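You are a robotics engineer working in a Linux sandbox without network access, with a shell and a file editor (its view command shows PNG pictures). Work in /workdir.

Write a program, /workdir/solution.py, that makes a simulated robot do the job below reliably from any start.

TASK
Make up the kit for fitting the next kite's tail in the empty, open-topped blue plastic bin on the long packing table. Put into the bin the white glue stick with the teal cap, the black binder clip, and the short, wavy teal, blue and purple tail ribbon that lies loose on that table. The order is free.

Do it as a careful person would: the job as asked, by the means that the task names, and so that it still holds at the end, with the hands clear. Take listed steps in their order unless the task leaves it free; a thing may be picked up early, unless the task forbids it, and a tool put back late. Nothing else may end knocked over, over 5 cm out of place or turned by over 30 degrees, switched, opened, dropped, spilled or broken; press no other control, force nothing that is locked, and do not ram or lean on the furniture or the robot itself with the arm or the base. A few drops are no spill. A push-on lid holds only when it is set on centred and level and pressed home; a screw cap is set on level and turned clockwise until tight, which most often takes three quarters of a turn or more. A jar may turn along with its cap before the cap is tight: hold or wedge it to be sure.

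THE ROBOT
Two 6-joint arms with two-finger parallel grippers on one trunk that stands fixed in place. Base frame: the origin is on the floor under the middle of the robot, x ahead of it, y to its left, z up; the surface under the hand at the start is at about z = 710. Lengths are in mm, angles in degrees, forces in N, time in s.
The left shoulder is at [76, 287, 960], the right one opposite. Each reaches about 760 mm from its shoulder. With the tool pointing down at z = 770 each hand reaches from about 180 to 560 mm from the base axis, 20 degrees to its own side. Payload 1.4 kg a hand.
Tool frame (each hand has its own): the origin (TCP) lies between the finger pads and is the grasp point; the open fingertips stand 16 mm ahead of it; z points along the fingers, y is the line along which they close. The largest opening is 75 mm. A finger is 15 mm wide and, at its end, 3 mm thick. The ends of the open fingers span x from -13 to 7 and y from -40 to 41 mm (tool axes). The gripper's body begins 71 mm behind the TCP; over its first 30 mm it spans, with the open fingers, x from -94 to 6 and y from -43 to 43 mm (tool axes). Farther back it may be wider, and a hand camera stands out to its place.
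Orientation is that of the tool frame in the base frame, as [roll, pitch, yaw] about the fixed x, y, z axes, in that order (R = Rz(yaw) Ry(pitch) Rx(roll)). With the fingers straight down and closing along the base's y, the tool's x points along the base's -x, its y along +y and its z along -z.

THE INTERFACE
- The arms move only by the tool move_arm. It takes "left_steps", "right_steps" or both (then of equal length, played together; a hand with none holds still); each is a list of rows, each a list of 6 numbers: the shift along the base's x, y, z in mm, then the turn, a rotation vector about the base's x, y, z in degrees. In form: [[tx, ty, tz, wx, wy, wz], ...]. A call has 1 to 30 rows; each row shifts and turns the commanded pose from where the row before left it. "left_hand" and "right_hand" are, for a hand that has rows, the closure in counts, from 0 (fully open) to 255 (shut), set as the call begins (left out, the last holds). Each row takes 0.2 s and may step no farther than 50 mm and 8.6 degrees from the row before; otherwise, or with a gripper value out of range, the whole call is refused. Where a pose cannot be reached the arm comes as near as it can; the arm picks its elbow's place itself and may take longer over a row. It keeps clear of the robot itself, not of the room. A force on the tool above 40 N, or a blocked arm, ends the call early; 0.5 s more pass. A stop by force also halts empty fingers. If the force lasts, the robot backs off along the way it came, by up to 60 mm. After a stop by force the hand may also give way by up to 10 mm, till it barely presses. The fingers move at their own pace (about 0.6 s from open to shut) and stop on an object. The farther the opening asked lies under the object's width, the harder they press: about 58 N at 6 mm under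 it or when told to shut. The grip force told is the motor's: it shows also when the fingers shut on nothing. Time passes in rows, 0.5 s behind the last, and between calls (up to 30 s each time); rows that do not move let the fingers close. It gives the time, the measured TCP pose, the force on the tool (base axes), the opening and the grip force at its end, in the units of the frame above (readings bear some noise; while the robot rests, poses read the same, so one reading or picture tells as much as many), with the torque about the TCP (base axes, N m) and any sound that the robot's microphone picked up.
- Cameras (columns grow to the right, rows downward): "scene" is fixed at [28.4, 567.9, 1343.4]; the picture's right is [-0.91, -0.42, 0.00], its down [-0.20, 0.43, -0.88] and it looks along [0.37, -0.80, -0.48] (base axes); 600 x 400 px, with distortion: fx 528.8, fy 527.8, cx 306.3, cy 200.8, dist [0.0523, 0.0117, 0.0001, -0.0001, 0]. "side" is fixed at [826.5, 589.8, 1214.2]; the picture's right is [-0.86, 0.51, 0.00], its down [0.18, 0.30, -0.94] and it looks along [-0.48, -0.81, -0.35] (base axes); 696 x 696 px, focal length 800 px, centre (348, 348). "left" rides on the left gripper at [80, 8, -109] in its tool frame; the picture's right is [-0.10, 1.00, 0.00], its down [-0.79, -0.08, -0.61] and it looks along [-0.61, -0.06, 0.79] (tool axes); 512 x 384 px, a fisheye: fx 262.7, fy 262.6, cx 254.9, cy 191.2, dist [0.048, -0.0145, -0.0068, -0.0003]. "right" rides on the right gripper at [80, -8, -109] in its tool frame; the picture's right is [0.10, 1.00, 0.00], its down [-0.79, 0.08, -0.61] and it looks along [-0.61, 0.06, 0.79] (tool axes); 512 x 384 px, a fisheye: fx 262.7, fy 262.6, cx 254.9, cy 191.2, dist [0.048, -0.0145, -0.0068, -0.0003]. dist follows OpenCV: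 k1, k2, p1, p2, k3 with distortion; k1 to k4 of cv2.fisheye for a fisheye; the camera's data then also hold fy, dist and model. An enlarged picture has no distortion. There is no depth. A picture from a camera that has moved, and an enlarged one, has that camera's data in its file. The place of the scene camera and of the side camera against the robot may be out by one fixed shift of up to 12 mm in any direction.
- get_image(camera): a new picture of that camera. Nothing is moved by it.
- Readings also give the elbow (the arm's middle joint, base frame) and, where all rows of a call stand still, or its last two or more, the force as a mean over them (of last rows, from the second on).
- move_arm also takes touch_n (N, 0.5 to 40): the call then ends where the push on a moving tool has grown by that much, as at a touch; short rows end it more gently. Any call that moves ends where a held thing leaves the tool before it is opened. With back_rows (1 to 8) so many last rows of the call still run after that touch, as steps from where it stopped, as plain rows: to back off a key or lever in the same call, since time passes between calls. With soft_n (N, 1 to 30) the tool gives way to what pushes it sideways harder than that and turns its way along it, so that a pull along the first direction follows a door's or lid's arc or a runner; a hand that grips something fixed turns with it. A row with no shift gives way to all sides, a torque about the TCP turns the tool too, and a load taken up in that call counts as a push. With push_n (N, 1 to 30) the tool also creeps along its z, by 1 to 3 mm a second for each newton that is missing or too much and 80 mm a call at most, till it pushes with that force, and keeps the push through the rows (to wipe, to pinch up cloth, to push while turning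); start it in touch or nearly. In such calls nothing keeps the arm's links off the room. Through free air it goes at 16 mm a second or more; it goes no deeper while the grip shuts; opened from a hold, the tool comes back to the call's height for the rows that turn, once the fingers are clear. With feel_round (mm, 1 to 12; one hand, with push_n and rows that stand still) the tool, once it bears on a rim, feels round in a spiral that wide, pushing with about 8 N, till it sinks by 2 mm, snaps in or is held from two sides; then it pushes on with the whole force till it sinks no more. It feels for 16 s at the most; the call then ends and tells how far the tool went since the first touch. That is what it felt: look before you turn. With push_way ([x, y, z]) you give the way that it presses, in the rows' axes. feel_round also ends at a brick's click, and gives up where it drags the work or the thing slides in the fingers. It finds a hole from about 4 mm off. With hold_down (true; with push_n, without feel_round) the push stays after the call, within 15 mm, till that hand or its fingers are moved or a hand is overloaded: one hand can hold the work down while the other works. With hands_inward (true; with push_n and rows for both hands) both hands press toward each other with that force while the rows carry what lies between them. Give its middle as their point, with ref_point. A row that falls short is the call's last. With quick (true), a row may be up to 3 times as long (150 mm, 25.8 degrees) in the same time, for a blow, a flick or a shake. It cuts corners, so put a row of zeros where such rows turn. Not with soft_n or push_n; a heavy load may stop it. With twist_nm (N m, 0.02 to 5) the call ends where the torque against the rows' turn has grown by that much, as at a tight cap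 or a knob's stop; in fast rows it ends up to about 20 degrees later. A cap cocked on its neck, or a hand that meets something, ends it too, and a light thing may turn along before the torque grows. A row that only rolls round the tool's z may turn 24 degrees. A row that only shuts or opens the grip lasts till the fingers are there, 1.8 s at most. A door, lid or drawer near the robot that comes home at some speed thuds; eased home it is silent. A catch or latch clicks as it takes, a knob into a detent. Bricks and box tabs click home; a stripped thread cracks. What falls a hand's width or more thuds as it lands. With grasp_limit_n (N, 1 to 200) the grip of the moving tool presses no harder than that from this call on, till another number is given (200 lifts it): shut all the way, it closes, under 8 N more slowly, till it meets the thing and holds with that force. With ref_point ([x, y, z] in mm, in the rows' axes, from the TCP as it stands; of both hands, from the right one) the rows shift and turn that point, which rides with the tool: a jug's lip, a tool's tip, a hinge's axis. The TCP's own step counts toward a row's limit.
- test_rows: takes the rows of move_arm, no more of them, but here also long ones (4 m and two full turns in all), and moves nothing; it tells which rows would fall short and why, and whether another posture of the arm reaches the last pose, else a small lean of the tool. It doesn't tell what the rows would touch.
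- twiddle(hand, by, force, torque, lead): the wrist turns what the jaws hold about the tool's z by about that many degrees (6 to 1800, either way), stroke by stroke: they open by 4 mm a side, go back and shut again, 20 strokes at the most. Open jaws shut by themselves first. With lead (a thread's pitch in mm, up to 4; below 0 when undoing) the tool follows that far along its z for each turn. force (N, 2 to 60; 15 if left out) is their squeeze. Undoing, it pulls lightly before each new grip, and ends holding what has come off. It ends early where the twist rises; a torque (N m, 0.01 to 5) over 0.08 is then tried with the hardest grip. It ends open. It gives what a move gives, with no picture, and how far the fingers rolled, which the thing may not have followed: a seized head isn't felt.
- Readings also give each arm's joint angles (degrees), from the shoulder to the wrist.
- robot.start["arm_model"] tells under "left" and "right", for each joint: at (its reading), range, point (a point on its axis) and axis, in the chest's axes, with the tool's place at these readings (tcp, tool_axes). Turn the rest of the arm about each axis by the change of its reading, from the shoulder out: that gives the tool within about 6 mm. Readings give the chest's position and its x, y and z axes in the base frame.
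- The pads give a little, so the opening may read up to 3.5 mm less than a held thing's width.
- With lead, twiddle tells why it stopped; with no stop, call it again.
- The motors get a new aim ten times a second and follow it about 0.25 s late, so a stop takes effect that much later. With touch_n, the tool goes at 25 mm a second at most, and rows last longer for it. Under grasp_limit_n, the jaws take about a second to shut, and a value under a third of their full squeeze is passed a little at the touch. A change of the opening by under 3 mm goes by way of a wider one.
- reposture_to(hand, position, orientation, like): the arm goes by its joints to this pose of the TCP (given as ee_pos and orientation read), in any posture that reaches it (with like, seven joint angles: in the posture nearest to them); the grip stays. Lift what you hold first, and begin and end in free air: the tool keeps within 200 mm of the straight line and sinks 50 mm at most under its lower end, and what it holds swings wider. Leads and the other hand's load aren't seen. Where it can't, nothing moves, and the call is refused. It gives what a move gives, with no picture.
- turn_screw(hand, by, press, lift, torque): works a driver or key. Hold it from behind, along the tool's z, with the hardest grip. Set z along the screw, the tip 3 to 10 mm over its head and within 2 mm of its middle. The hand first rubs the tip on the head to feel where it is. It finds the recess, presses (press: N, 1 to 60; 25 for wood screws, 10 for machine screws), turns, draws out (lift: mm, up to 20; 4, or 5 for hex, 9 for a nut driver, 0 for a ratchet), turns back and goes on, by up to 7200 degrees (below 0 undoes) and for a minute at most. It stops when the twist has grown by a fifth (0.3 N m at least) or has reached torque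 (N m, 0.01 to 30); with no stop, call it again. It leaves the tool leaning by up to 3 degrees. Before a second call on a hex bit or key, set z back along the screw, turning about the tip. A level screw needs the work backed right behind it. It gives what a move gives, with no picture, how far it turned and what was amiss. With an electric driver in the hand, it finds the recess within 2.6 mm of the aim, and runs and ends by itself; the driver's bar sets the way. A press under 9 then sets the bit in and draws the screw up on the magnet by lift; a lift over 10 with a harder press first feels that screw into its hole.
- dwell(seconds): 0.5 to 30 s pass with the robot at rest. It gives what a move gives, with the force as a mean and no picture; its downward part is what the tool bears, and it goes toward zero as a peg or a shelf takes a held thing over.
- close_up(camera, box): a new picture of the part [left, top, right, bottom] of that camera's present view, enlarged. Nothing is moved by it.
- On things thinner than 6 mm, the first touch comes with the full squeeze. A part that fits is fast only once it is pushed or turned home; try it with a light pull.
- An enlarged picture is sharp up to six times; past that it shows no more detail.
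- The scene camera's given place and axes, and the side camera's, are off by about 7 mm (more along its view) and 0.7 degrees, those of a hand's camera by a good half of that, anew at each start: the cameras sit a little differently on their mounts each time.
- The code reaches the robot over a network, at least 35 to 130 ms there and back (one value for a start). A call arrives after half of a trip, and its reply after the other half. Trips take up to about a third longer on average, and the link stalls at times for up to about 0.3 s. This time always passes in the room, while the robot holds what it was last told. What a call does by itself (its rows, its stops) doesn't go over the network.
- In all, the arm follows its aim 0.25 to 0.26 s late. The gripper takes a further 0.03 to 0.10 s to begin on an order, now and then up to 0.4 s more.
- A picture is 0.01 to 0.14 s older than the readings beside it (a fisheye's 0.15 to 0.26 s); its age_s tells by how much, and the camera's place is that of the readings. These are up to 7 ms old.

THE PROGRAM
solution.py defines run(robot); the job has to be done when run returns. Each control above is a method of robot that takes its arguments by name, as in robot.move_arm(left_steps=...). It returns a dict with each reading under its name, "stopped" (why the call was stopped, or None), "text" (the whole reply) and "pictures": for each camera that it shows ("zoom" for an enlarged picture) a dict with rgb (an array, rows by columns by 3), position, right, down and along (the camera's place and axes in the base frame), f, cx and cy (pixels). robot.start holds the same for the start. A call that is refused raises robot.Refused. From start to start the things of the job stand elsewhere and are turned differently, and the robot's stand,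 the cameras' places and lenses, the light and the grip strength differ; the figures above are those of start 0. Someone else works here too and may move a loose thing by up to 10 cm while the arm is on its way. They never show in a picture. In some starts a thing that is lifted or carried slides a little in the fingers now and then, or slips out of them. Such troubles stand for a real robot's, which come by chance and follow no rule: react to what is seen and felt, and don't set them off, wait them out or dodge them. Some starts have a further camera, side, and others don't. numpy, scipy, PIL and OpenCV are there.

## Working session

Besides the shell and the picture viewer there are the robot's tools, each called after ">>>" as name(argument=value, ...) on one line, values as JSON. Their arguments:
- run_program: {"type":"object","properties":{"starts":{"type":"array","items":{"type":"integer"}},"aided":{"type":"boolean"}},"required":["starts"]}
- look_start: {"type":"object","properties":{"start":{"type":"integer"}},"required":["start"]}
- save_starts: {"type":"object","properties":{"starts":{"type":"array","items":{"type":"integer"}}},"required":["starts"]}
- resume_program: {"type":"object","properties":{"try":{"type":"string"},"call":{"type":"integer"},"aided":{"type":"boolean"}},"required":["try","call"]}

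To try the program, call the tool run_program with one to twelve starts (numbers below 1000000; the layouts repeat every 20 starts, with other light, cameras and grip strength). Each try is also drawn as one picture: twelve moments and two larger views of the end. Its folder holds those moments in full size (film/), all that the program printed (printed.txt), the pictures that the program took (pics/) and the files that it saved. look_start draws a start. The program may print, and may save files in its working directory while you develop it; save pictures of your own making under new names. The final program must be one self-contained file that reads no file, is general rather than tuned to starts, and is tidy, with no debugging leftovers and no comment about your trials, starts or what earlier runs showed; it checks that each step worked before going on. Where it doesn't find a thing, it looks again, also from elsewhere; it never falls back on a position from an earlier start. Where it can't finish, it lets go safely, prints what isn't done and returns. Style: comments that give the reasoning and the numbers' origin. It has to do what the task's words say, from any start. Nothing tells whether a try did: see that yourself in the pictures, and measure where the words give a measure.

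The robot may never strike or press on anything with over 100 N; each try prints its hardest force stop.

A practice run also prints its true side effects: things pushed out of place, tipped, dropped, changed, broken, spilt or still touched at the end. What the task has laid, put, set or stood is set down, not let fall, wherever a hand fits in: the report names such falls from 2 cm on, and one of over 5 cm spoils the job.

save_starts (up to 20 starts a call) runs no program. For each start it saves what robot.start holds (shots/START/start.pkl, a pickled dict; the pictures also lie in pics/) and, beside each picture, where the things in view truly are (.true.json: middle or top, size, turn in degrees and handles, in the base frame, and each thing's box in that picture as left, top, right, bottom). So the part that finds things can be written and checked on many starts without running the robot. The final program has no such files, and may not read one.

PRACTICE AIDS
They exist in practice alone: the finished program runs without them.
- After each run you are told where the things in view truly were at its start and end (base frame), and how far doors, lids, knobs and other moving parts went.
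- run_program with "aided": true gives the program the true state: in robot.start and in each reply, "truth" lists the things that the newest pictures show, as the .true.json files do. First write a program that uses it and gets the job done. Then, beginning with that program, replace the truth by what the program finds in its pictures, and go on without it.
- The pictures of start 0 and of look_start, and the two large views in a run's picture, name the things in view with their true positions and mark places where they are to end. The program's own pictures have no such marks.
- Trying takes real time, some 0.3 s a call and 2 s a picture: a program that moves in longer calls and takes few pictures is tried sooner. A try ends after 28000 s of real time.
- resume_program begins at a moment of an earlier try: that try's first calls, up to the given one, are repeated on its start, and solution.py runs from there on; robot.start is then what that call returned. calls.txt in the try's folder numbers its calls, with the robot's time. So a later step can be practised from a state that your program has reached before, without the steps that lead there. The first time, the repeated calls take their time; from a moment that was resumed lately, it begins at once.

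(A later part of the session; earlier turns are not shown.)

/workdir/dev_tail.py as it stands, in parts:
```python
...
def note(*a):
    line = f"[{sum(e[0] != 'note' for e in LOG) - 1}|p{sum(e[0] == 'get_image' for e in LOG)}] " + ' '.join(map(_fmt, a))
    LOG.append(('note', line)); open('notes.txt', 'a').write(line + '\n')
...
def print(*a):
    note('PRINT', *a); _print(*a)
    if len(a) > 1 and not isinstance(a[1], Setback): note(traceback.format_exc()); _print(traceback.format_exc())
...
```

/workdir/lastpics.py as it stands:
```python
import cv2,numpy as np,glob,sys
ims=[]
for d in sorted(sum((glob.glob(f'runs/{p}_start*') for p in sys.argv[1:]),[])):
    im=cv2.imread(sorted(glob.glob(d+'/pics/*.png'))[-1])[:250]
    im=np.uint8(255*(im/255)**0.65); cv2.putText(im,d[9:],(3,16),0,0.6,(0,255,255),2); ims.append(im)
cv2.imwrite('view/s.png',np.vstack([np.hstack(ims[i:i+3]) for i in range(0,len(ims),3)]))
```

View /workdir/view/s.png

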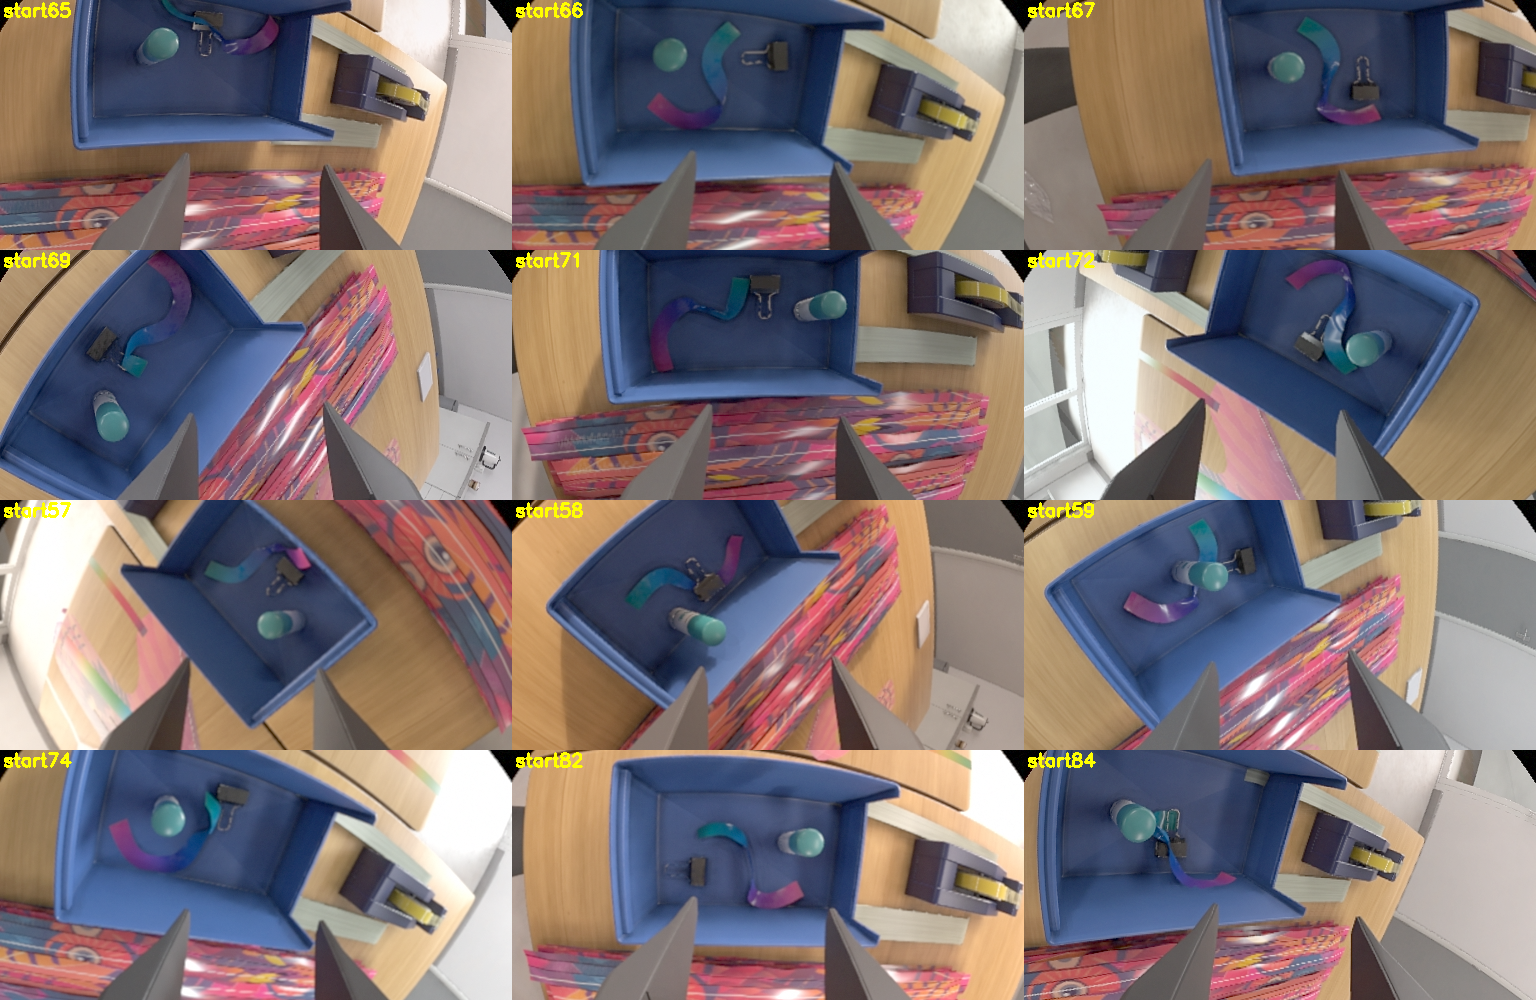

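>>> run_program(starts=[80,81,83,88,90,93])

```text
start 80: the program ran to its end; ended at 509 s after 269 calls; force stops 0; side effects: none; picture: runs/027_start80/film.png
truly, at the start (base frame, mm): glue stick middle [324.0, 16.0, 758.0], turned -91.0 degrees; bin marked TAILS middle [604.0, -16.0, 773.0], turned 93.0 degrees; binder clip middle [308.0, -96.0, 718.0], turned -156.0 degrees; curled ribbon middle [422.0, 39.0, 714.0]; kite rod middle [545.0, 223.0, 711.0]
truly, at the end (base frame, mm): glue stick middle [586.0, -46.0, 763.0], turned -114.0 degrees; bin marked TAILS middle [604.0, -16.0, 773.0], turned 93.0 degrees; binder clip middle [618.0, -42.0, 723.0], turned 3.0 degrees; curled ribbon middle [608.0, 1.0, 721.0]; kite rod middle [497.0, 426.0, 711.0]; long rainbow tail middle [496.0, 340.0, 695.0]; kite rod middle [541.0, 470.0, 711.0]; crumpled tissue middle [389.0, 662.0, 717.0]; kite rod middle [545.0, 223.0, 711.0]
truly, parts that move: tape reel turns from 0 (shut) to 360 (open) degrees: 0 at the start, 0 to 0 on the way, 0 at the end
Done: the binder clip, the ribbon and the glue stick are in the bin.

start 81: the program ran to its end; ended at 490 s after 263 calls; force stops 0; side effects: none; picture: runs/027_start81/film.png
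truly, at the start (base frame, mm): glue stick middle [301.0, -31.0, 758.0], turned -37.0 degrees; bin marked TAILS middle [600.0, -83.0, 772.0], turned 81.0 degrees; binder clip middle [392.0, -148.0, 718.0], turned 146.0 degrees; curled ribbon middle [422.0, -11.0, 714.0]; kite rod middle [545.0, 174.0, 711.0]
truly, at the end (base frame, mm): glue stick middle [562.0, -35.0, 762.0], turned -7.0 degrees; bin marked TAILS middle [600.0, -83.0, 772.0], turned 81.0 degrees; binder clip middle [659.0, -71.0, 722.0], turned 91.0 degrees; curled ribbon middle [623.0, -120.0, 720.0]; kite rod middle [497.0, 376.0, 711.0]; crumpled tissue middle [388.0, 612.0, 717.0]; long rainbow tail middle [496.0, 290.0, 695.0]; kite rod middle [541.0, 421.0, 711.0]
truly, parts that move: tape reel turns from 0 (shut) to 360 (open) degrees: 0 at the start, 0 to 0 on the way, 0 at the end
Done: the binder clip, the ribbon and the glue stick are in the bin.

start 83: the program ran to its end; ended at 502 s after 260 calls; force stops 0; side effects: none; picture: runs/027_start83/film.png
truly, at the start (base frame, mm): glue stick middle [339.0, 145.0, 758.0], turned 145.0 degrees; bin marked TAILS middle [604.0, 34.0, 773.0], turned 93.0 degrees; binder clip middle [354.0, -12.0, 718.0], turned 96.0 degrees; curled ribbon middle [422.0, 89.0, 714.0]; packed kite middle [658.0, -305.0, 746.0]; packed kite middle [644.0, -246.0, 746.0]; packed kite middle [648.0, -305.0, 722.0], turned 90.0 degrees; kite rod middle [553.0, -510.0, 711.0]; packed kite middle [675.0, -304.0, 738.0], turned 90.0 degrees; packed kite middle [649.0, -187.0, 730.0], turned 90.0 degrees; packed kite middle [688.0, -247.0, 738.0], turned 90.0 degrees; packed kite middle [684.0, -187.0, 746.0]; packed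 kite middle [645.0, -131.0, 746.0]; packed kite middle [642.0, -130.0, 722.0], turned 90.0 degrees; packed kite middle [649.0, -130.0, 730.0], turned 90.0 degrees; packed kite middle [683.0, -187.0, 722.0], turned 90.0 degrees
truly, at the end (base frame, mm): glue stick middle [681.0, 24.0, 763.0], turned 172.0 degrees; bin marked TAILS middle [604.0, 34.0, 773.0], turned 93.0 degrees; binder clip middle [609.0, 77.0, 723.0], turned 4.0 degrees; curled ribbon middle [596.0, 43.0, 722.0]; long rainbow tail middle [496.0, 390.0, 695.0]; kite rod middle [497.0, 476.0, 711.0]; kite rod middle [545.0, 273.0, 711.0]; kite rod middle [541.0, 520.0, 711.0]; kite rod middle [553.0, -510.0, 711.0]
truly, parts that move: tape reel turns from 0 (shut) to 360 (open) degrees: 0 at the start, 0 to 0 on the way, 0 at the end
Done: the binder clip, the ribbon and the glue stick are in the bin.

start 88: the program ran to its end; ended at 515 s after 267 calls; force stops 0; side effects: none; picture: runs/027_start88/film.png
truly, at the start (base frame, mm): glue stick middle [306.0, 30.0, 758.0], turned -92.0 degrees; bin marked TAILS middle [588.0, -36.0, 772.0], turned -90.0 degrees; binder clip middle [326.0, -62.0, 718.0], turned -42.0 degrees; curled ribbon middle [422.0, 39.0, 714.0]; kite rod middle [545.0, 224.0, 711.0]
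truly, at the end (base frame, mm): glue stick middle [537.0, -67.0, 762.0], turned -127.0 degrees; bin marked TAILS middle [588.0, -36.0, 772.0], turned -90.0 degrees; binder clip middle [613.0, -33.0, 722.0], turned -94.0 degrees; curled ribbon middle [576.0, -21.0, 725.0]; kite rod middle [497.0, 426.0, 711.0]; long rainbow tail middle [496.0, 340.0, 695.0]; kite rod middle [541.0, 471.0, 711.0]; crumpled tissue middle [388.0, 662.0, 717.0]; kite rod middle [545.0, 224.0, 711.0]
Done: the binder clip, the ribbon and the glue stick are in the bin.

start 90: the program ran to its end; ended at 665 s after 329 calls; force stops 0; side effects: none; picture: runs/027_start90/film.png
truly, at the start (base frame, mm): glue stick middle [300.0, 98.0, 758.0], turned -142.0 degrees; bin marked TAILS middle [509.0, 35.0, 772.0], turned -6.0 degrees; binder clip middle [350.0, -47.0, 718.0], turned 162.0 degrees; curled ribbon middle [372.0, 89.0, 714.0]; packed kite middle [608.0, -305.0, 746.0]; packed kite middle [594.0, -246.0, 746.0]; packed kite middle [598.0, -305.0, 722.0], turned 90.0 degrees; packed kite middle [625.0, -304.0, 738.0], turned 90.0 degrees; packed kite middle [599.0, -187.0, 730.0], turned 90.0 degrees; packed kite middle [638.0, -247.0, 738.0], turned 90.0 degrees; packed kite middle [634.0, -187.0, 746.0]; kite rod middle [503.0, -510.0, 711.0]; packed kite middle [646.0, -304.0, 730.0], turned 90.0 degrees; packed kite middle [629.0, -188.0, 738.0], turned 90.0 degrees; packed kite middle [595.0, -131.0, 746.0]; packed kite middle [592.0, -130.0, 722.0], turned 90.0 degrees
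truly, at the end (base frame, mm): glue stick middle [503.0, -47.0, 762.0], turned 178.0 degrees; bin marked TAILS middle [509.0, 35.0, 772.0], turned -6.0 degrees; binder clip middle [514.0, 98.0, 722.0], turned 175.0 degrees; curled ribbon middle [496.0, 13.0, 718.0]; kite rod middle [447.0, 476.0, 711.0]; long rainbow tail middle [446.0, 390.0, 695.0]; kite rod middle [495.0, 273.0, 711.0]; kite rod middle [491.0, 520.0, 711.0]; kite rod middle [503.0, -510.0, 711.0]; packed kite middle [608.0, -305.0, 746.0]; kite with tails middle [570.0, 478.0, 710.0]; crumpled tissue middle [339.0, 712.0, 717.0]; packed kite middle [598.0, -305.0, 722.0], turned 90.0 degrees; packed kite middle [594.0, -246.0, 746.0]
Setback: the binder clip is no longer where it was
Done: the binder clip, the ribbon and the glue stick are in the bin.

start 93: the program ran to its end; ended at 514 s after 270 calls; force stops 0; side effects: none; picture: runs/027_start93/film.png
truly, at the start (base frame, mm): glue stick middle [384.0, 49.0, 758.0], turned -104.0 degrees; bin marked TAILS middle [650.0, -9.0, 773.0], turned 104.0 degrees; binder clip middle [379.0, -25.0, 718.0], turned 9.0 degrees; curled ribbon middle [472.0, 39.0, 714.0]
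truly, at the end (base frame, mm): glue stick middle [598.0, -26.0, 762.0], turned -92.0 degrees; bin marked TAILS middle [650.0, -9.0, 772.0], turned 104.0 degrees; binder clip middle [664.0, -32.0, 722.0], turned 14.0 degrees; curled ribbon middle [687.0, -15.0, 720.0]; kite rod middle [547.0, 426.0, 711.0]; long rainbow tail middle [546.0, 340.0, 695.0]; crumpled tissue middle [439.0, 662.0, 717.0]
truly, parts that move: tape reel turns from 0 (shut) to 360 (open) degrees: 0 at the start, 0 to 0 on the way, 0 at the end
Done: the binder clip, the ribbon and the glue stick are in the bin.
```

>>> run_program(starts=[95,96,97,124,137,86])

```text
start 95: the program ran to its end; ended at 824 s after 399 calls; force stops 0; side effects: none; picture: runs/028_start95/film.png
truly, at the start (base frame, mm): glue stick middle [406.0, -47.0, 758.0], turned 149.0 degrees; bin marked TAILS middle [654.0, -65.0, 773.0], turned 93.0 degrees; binder clip middle [485.0, -123.0, 718.0], turned 85.0 degrees; curled ribbon middle [472.0, -11.0, 714.0]
truly, at the end (base frame, mm): glue stick middle [609.0, -58.0, 763.0], turned 32.0 degrees; bin marked TAILS middle [654.0, -65.0, 773.0], turned 93.0 degrees; binder clip middle [669.0, -101.0, 723.0], turned -171.0 degrees; curled ribbon middle [634.0, -87.0, 721.0]; kite rod middle [547.0, 376.0, 711.0]; crumpled tissue middle [438.0, 612.0, 717.0]; long rainbow tail middle [546.0, 290.0, 695.0]; kite rod middle [591.0, 421.0, 711.0]
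truly, parts that move: tape reel turns from 0 (shut) to 360 (open) degrees: 0 at the start, 0 to 0 on the way, 0 at the end
Setback: the right arm was stopped: stopped in row 1 (right hand): the held thing left the tool; the commanded pose is now the measured one
Setback: the binder clip is no longer where it was
Done: the binder clip, the ribbon and the glue stick are in the bin.

start 96: the program ran to its end; ended at 685 s after 374 calls; force stops 0; side effects: none; picture: runs/028_start96/film.png
truly, at the start (base frame, mm): glue stick middle [318.0, -14.0, 758.0], turned 123.0 degrees; bin marked TAILS middle [542.0, -37.0, 773.0], turned -84.0 degrees; binder clip middle [265.0, -123.0, 718.0], turned -7.0 degrees; curled ribbon middle [372.0, -11.0, 714.0]; kite rod middle [447.0, 376.0, 711.0]; long rainbow tail middle [446.0, 290.0, 695.0]; kite rod middle [491.0, 421.0, 711.0]; kite rod middle [495.0, 174.0, 711.0]; kite with tails middle [570.0, 379.0, 710.0]; packed kite middle [595.0, -231.0, 746.0]; crumpled tissue middle [338.0, 612.0, 717.0]; packed kite middle [599.0, -229.0, 730.0], turned 90.0 degrees; packed kite middle [592.0, -230.0, 722.0], turned 90.0 degrees
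truly, at the end (base frame, mm): glue stick middle [586.0, -29.0, 762.0], turned -172.0 degrees; bin marked TAILS middle [542.0, -37.0, 772.0], turned -84.0 degrees; binder clip middle [517.0, -41.0, 722.0], turned 93.0 degrees; curled ribbon middle [494.0, -5.0, 717.0]; kite rod middle [447.0, 376.0, 711.0]; long rainbow tail middle [446.0, 290.0, 695.0]; kite rod middle [491.0, 421.0, 711.0]; crumpled tissue middle [338.0, 612.0, 717.0]; kite rod middle [495.0, 174.0, 711.0]; kite rod middle [482.0, 580.0, 711.0]; kite with tails middle [570.0, 379.0, 710.0]; packed kite middle [608.0, -404.0, 746.0]; packed kite middle [595.0, -346.0, 746.0]; packed kite middle [599.0, -404.0, 722.0], turned 90.0 degrees; kite rod middle [503.0, -610.0, 711.0]; packed kite middle [599.0, -287.0, 730.0], turned 90.0 degrees
truly, parts that move: tape reel turns from 0 (shut) to 360 (open) degrees: 0 at the start, 0 to 0 on the way, 0 at the end
Setback: the bin is no longer where it was
Done: the binder clip, the ribbon and the glue stick are in the bin.

start 97: the program ran to its end; ended at 506 s after 266 calls; force stops 0; side effects: none; picture: runs/028_start97/film.png
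truly, at the start (base frame, mm): glue stick middle [359.0, 35.0, 758.0], turned -140.0 degrees; bin marked TAILS middle [654.0, -66.0, 773.0], turned 93.0 degrees; binder clip middle [452.0, -132.0, 718.0], turned -177.0 degrees; curled ribbon middle [472.0, -11.0, 714.0]; kite rod middle [547.0, 376.0, 711.0]; long rainbow tail middle [546.0, 290.0, 695.0]; kite rod middle [591.0, 420.0, 711.0]; kite rod middle [595.0, 173.0, 711.0]
truly, at the end (base frame, mm): glue stick middle [617.0, -77.0, 763.0], turned -149.0 degrees; bin marked TAILS middle [654.0, -66.0, 773.0], turned 93.0 degrees; binder clip middle [671.0, -94.0, 723.0], turned 8.0 degrees; curled ribbon middle [654.0, -95.0, 729.0]; kite rod middle [547.0, 376.0, 711.0]; crumpled tissue middle [439.0, 612.0, 717.0]; long rainbow tail middle [546.0, 290.0, 695.0]; kite rod middle [591.0, 420.0, 711.0]
truly, parts that move: tape reel turns from 0 (shut) to 360 (open) degrees: 0 at the start, 0 to 0 on the way, 0 at the end
Done: the binder clip, the ribbon and the glue stick are in the bin.

start 124: the program ran to its end; ended at 500 s after 264 calls; force stops 0; side effects: none; picture: runs/028_start124/film.png
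truly, at the start (base frame, mm): glue stick middle [390.0, 28.0, 758.0], turned 129.0 degrees; bin marked TAILS middle [663.0, -7.0, 773.0], turned 92.0 degrees; binder clip middle [358.0, -46.0, 718.0], turned -93.0 degrees; curled ribbon middle [472.0, 39.0, 714.0]; kite rod middle [595.0, 223.0, 711.0]
truly, at the end (base frame, mm): glue stick middle [615.0, -14.0, 763.0], turned 129.0 degrees; bin marked TAILS middle [663.0, -7.0, 773.0], turned 92.0 degrees; binder clip middle [670.0, -30.0, 723.0], turned 0.0 degrees; curled ribbon middle [695.0, -20.0, 720.0]; kite rod middle [547.0, 426.0, 711.0]; long rainbow tail middle [546.0, 340.0, 695.0]; crumpled tissue middle [439.0, 662.0, 717.0]
truly, parts that move: tape reel turns from 0 (shut) to 360 (open) degrees: 0 at the start, 0 to 0 on the way, 0 at the end
Done: the binder clip, the ribbon and the glue stick are in the bin.

start 137: the program ran to its end; ended at 494 s after 270 calls; force stops 0; side effects: none; picture: runs/028_start137/film.png
truly, at the start (base frame, mm): glue stick middle [359.0, 35.0, 758.0], turned -140.0 degrees; bin marked TAILS middle [654.0, -65.0, 773.0], turned 93.0 degrees; binder clip middle [452.0, -132.0, 718.0], turned -177.0 degrees; curled ribbon middle [472.0, -11.0, 714.0]
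truly, at the end (base frame, mm): glue stick middle [615.0, -62.0, 763.0], turned -132.0 degrees; bin marked TAILS middle [654.0, -65.0, 773.0], turned 93.0 degrees; binder clip middle [657.0, -80.0, 723.0], turned 5.0 degrees; curled ribbon middle [672.0, -77.0, 725.0]; kite rod middle [547.0, 376.0, 711.0]; crumpled tissue middle [438.0, 612.0, 717.0]; long rainbow tail middle [546.0, 290.0, 695.0]; kite rod middle [591.0, 421.0, 711.0]
truly, parts that move: tape reel turns from 0 (shut) to 360 (open) degrees: 0 at the start, 0 to 0 on the way, 0 at the end
Done: the binder clip, the ribbon and the glue stick are in the bin.

start 86: the program ran to its end; ended at 477 s after 267 calls; force stops 0; side effects: none; picture: runs/028_start86/film.png
truly, at the start (base frame, mm): glue stick middle [283.0, 16.0, 758.0], turned 102.0 degrees; bin marked TAILS middle [554.0, -15.0, 773.0], turned 93.0 degrees; binder clip middle [299.0, -65.0, 718.0], turned 175.0 degrees; curled ribbon middle [372.0, 39.0, 714.0]; packed kite middle [595.0, -181.0, 746.0]; kite rod middle [495.0, 224.0, 711.0]; packed kite middle [599.0, -179.0, 730.0], turned 90.0 degrees; packed kite middle [592.0, -180.0, 722.0], turned 90.0 degrees; packed kite middle [599.0, -237.0, 730.0], turned 90.0 degrees; packed kite middle [604.0, -179.0, 714.0], turned 90.0 degrees; packed kite middle [634.0, -237.0, 746.0]; packed kite middle [595.0, -296.0, 746.0]; packed kite middle [638.0, -179.0, 738.0], turned 90.0 degrees; packed kite middle [629.0, -237.0, 738.0], turned 90.0 degrees
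truly, at the end (base frame, mm): glue stick middle [501.0, -24.0, 763.0], turned 100.0 degrees; bin marked TAILS middle [554.0, -15.0, 773.0], turned 93.0 degrees; binder clip middle [576.0, 9.0, 723.0], turned -176.0 degrees; curled ribbon middle [588.0, -44.0, 723.0]; kite rod middle [447.0, 426.0, 711.0]; long rainbow tail middle [446.0, 340.0, 695.0]; kite rod middle [491.0, 471.0, 711.0]; crumpled tissue middle [338.0, 662.0, 717.0]; kite rod middle [495.0, 224.0, 711.0]; packed kite middle [608.0, -354.0, 746.0]; kite rod middle [503.0, -560.0, 711.0]; packed kite middle [595.0, -296.0, 746.0]; packed kite middle [599.0, -354.0, 722.0], turned 90.0 degrees; kite with tails middle [570.0, 429.0, 710.0]; packed kite middle [625.0, -354.0, 738.0], turned 90.0 degrees; kite rod middle [482.0, 630.0, 711.0]
truly, parts that move: tape reel turns from 0 (shut) to 360 (open) degrees: 0 at the start, 0 to 0 on the way, 0 at the end
Done: the binder clip, the ribbon and the glue stick are in the bin.
```

```bash
cd /workdir; python3 lastpics.py 027 028; md5sum solution.py runs/028_start86/solution.py; grep -c "note(\|open(\|pickle" solution.py; d=runs/028_start95; ls $d/pics | grep png | tr '\n' ' '; cp view/s.png view/s1.png; python3 - <<'EOF'
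import cv2,numpy as np,glob
P=sorted(glob.glob('/workdir/runs/028_start95/pics/*.png'))[4:]
print(len(P))
idx=[14,15,27,28,29,30]
ims=[cv2.resize(cv2.imread(P[i]),None,fx=.7,fy=.7,interpolation=cv2.INTER_AREA) for i in idx]
for im,i in zip(ims,idx): cv2.putText(im,P[i].split('/')[-1],(3,14),0,0.5,(0,255,255),1)
cv2.imwrite('/workdir/view/s2.png',np.vstack([np.hstack(ims[:3]),np.hstack(ims[3:])]))
EOF
```

```text
224d18af2b514002f99d820588ebf9d8  solution.py
224d18af2b514002f99d820588ebf9d8  runs/028_start86/solution.py
0
000_left.png 000_right.png 000_scene.png 000_side.png 007_right.png 010_right.png 012_right.png 015_right.png 017_right.png 020_right.png 024_left.png 026_left.png 029_left.png 031_left.png 034_left.png 036_left.png 041_right.png 046_left.png 066_right.png 096_right.png 098_right.png 101_right.png 103_right.png 105_right.png 107_right.png 111_left.png 113_left.png 115_left.png 118_left.png 120_left.png 122_left.png 126_right.png 130_left.png 148_right.png 167_right.png 170_right.png 172_right.png 174_right.png 176_right.png 178_right.png 182_left.png 184_left.png 186_left.png 188_left.png 190_left.png 192_left.png 196_right.png 200_left.png 217_right.png 240_right.png 275_right.png 296_right.png 323_right.png 365_right.png 382_right.png 404_right.png 441_right.png 53
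```

View /workdir/view/s1.png

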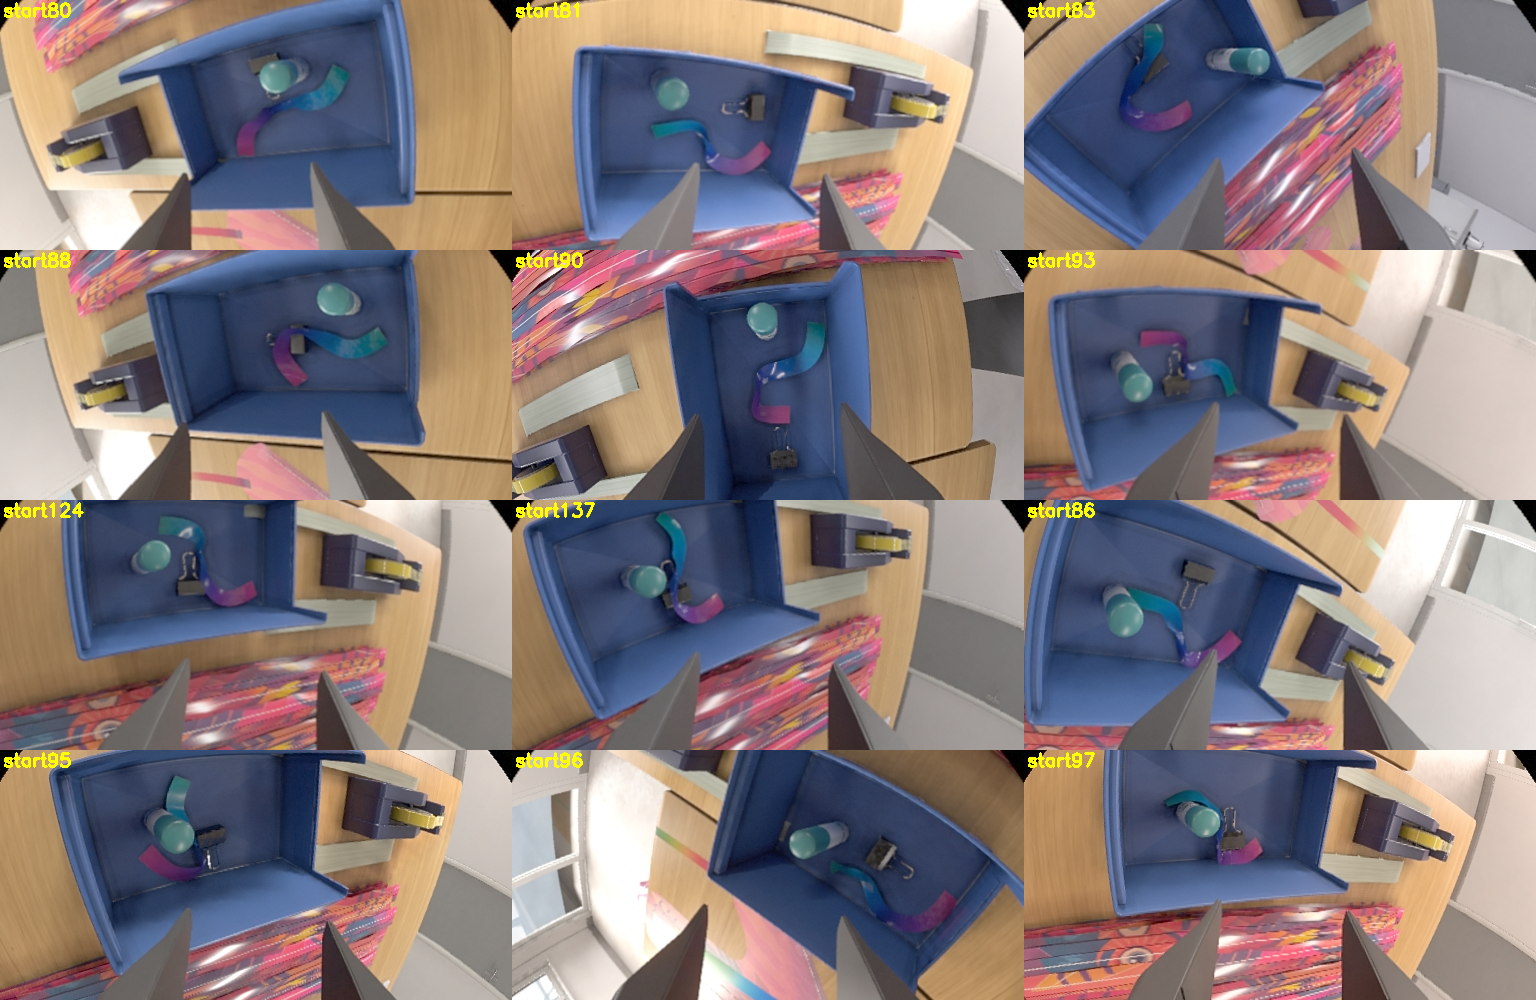

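View /workdir/view/s2.png

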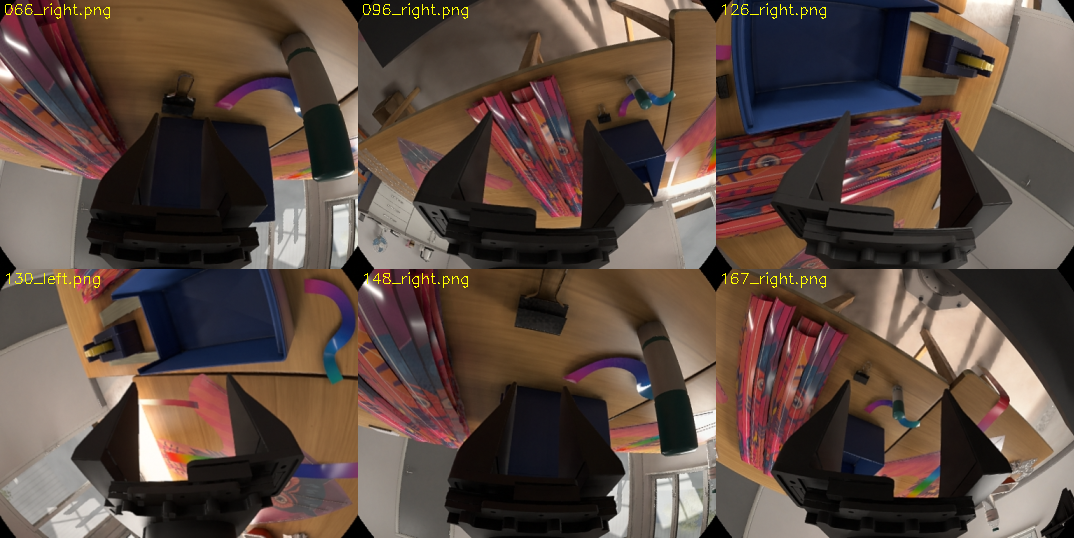

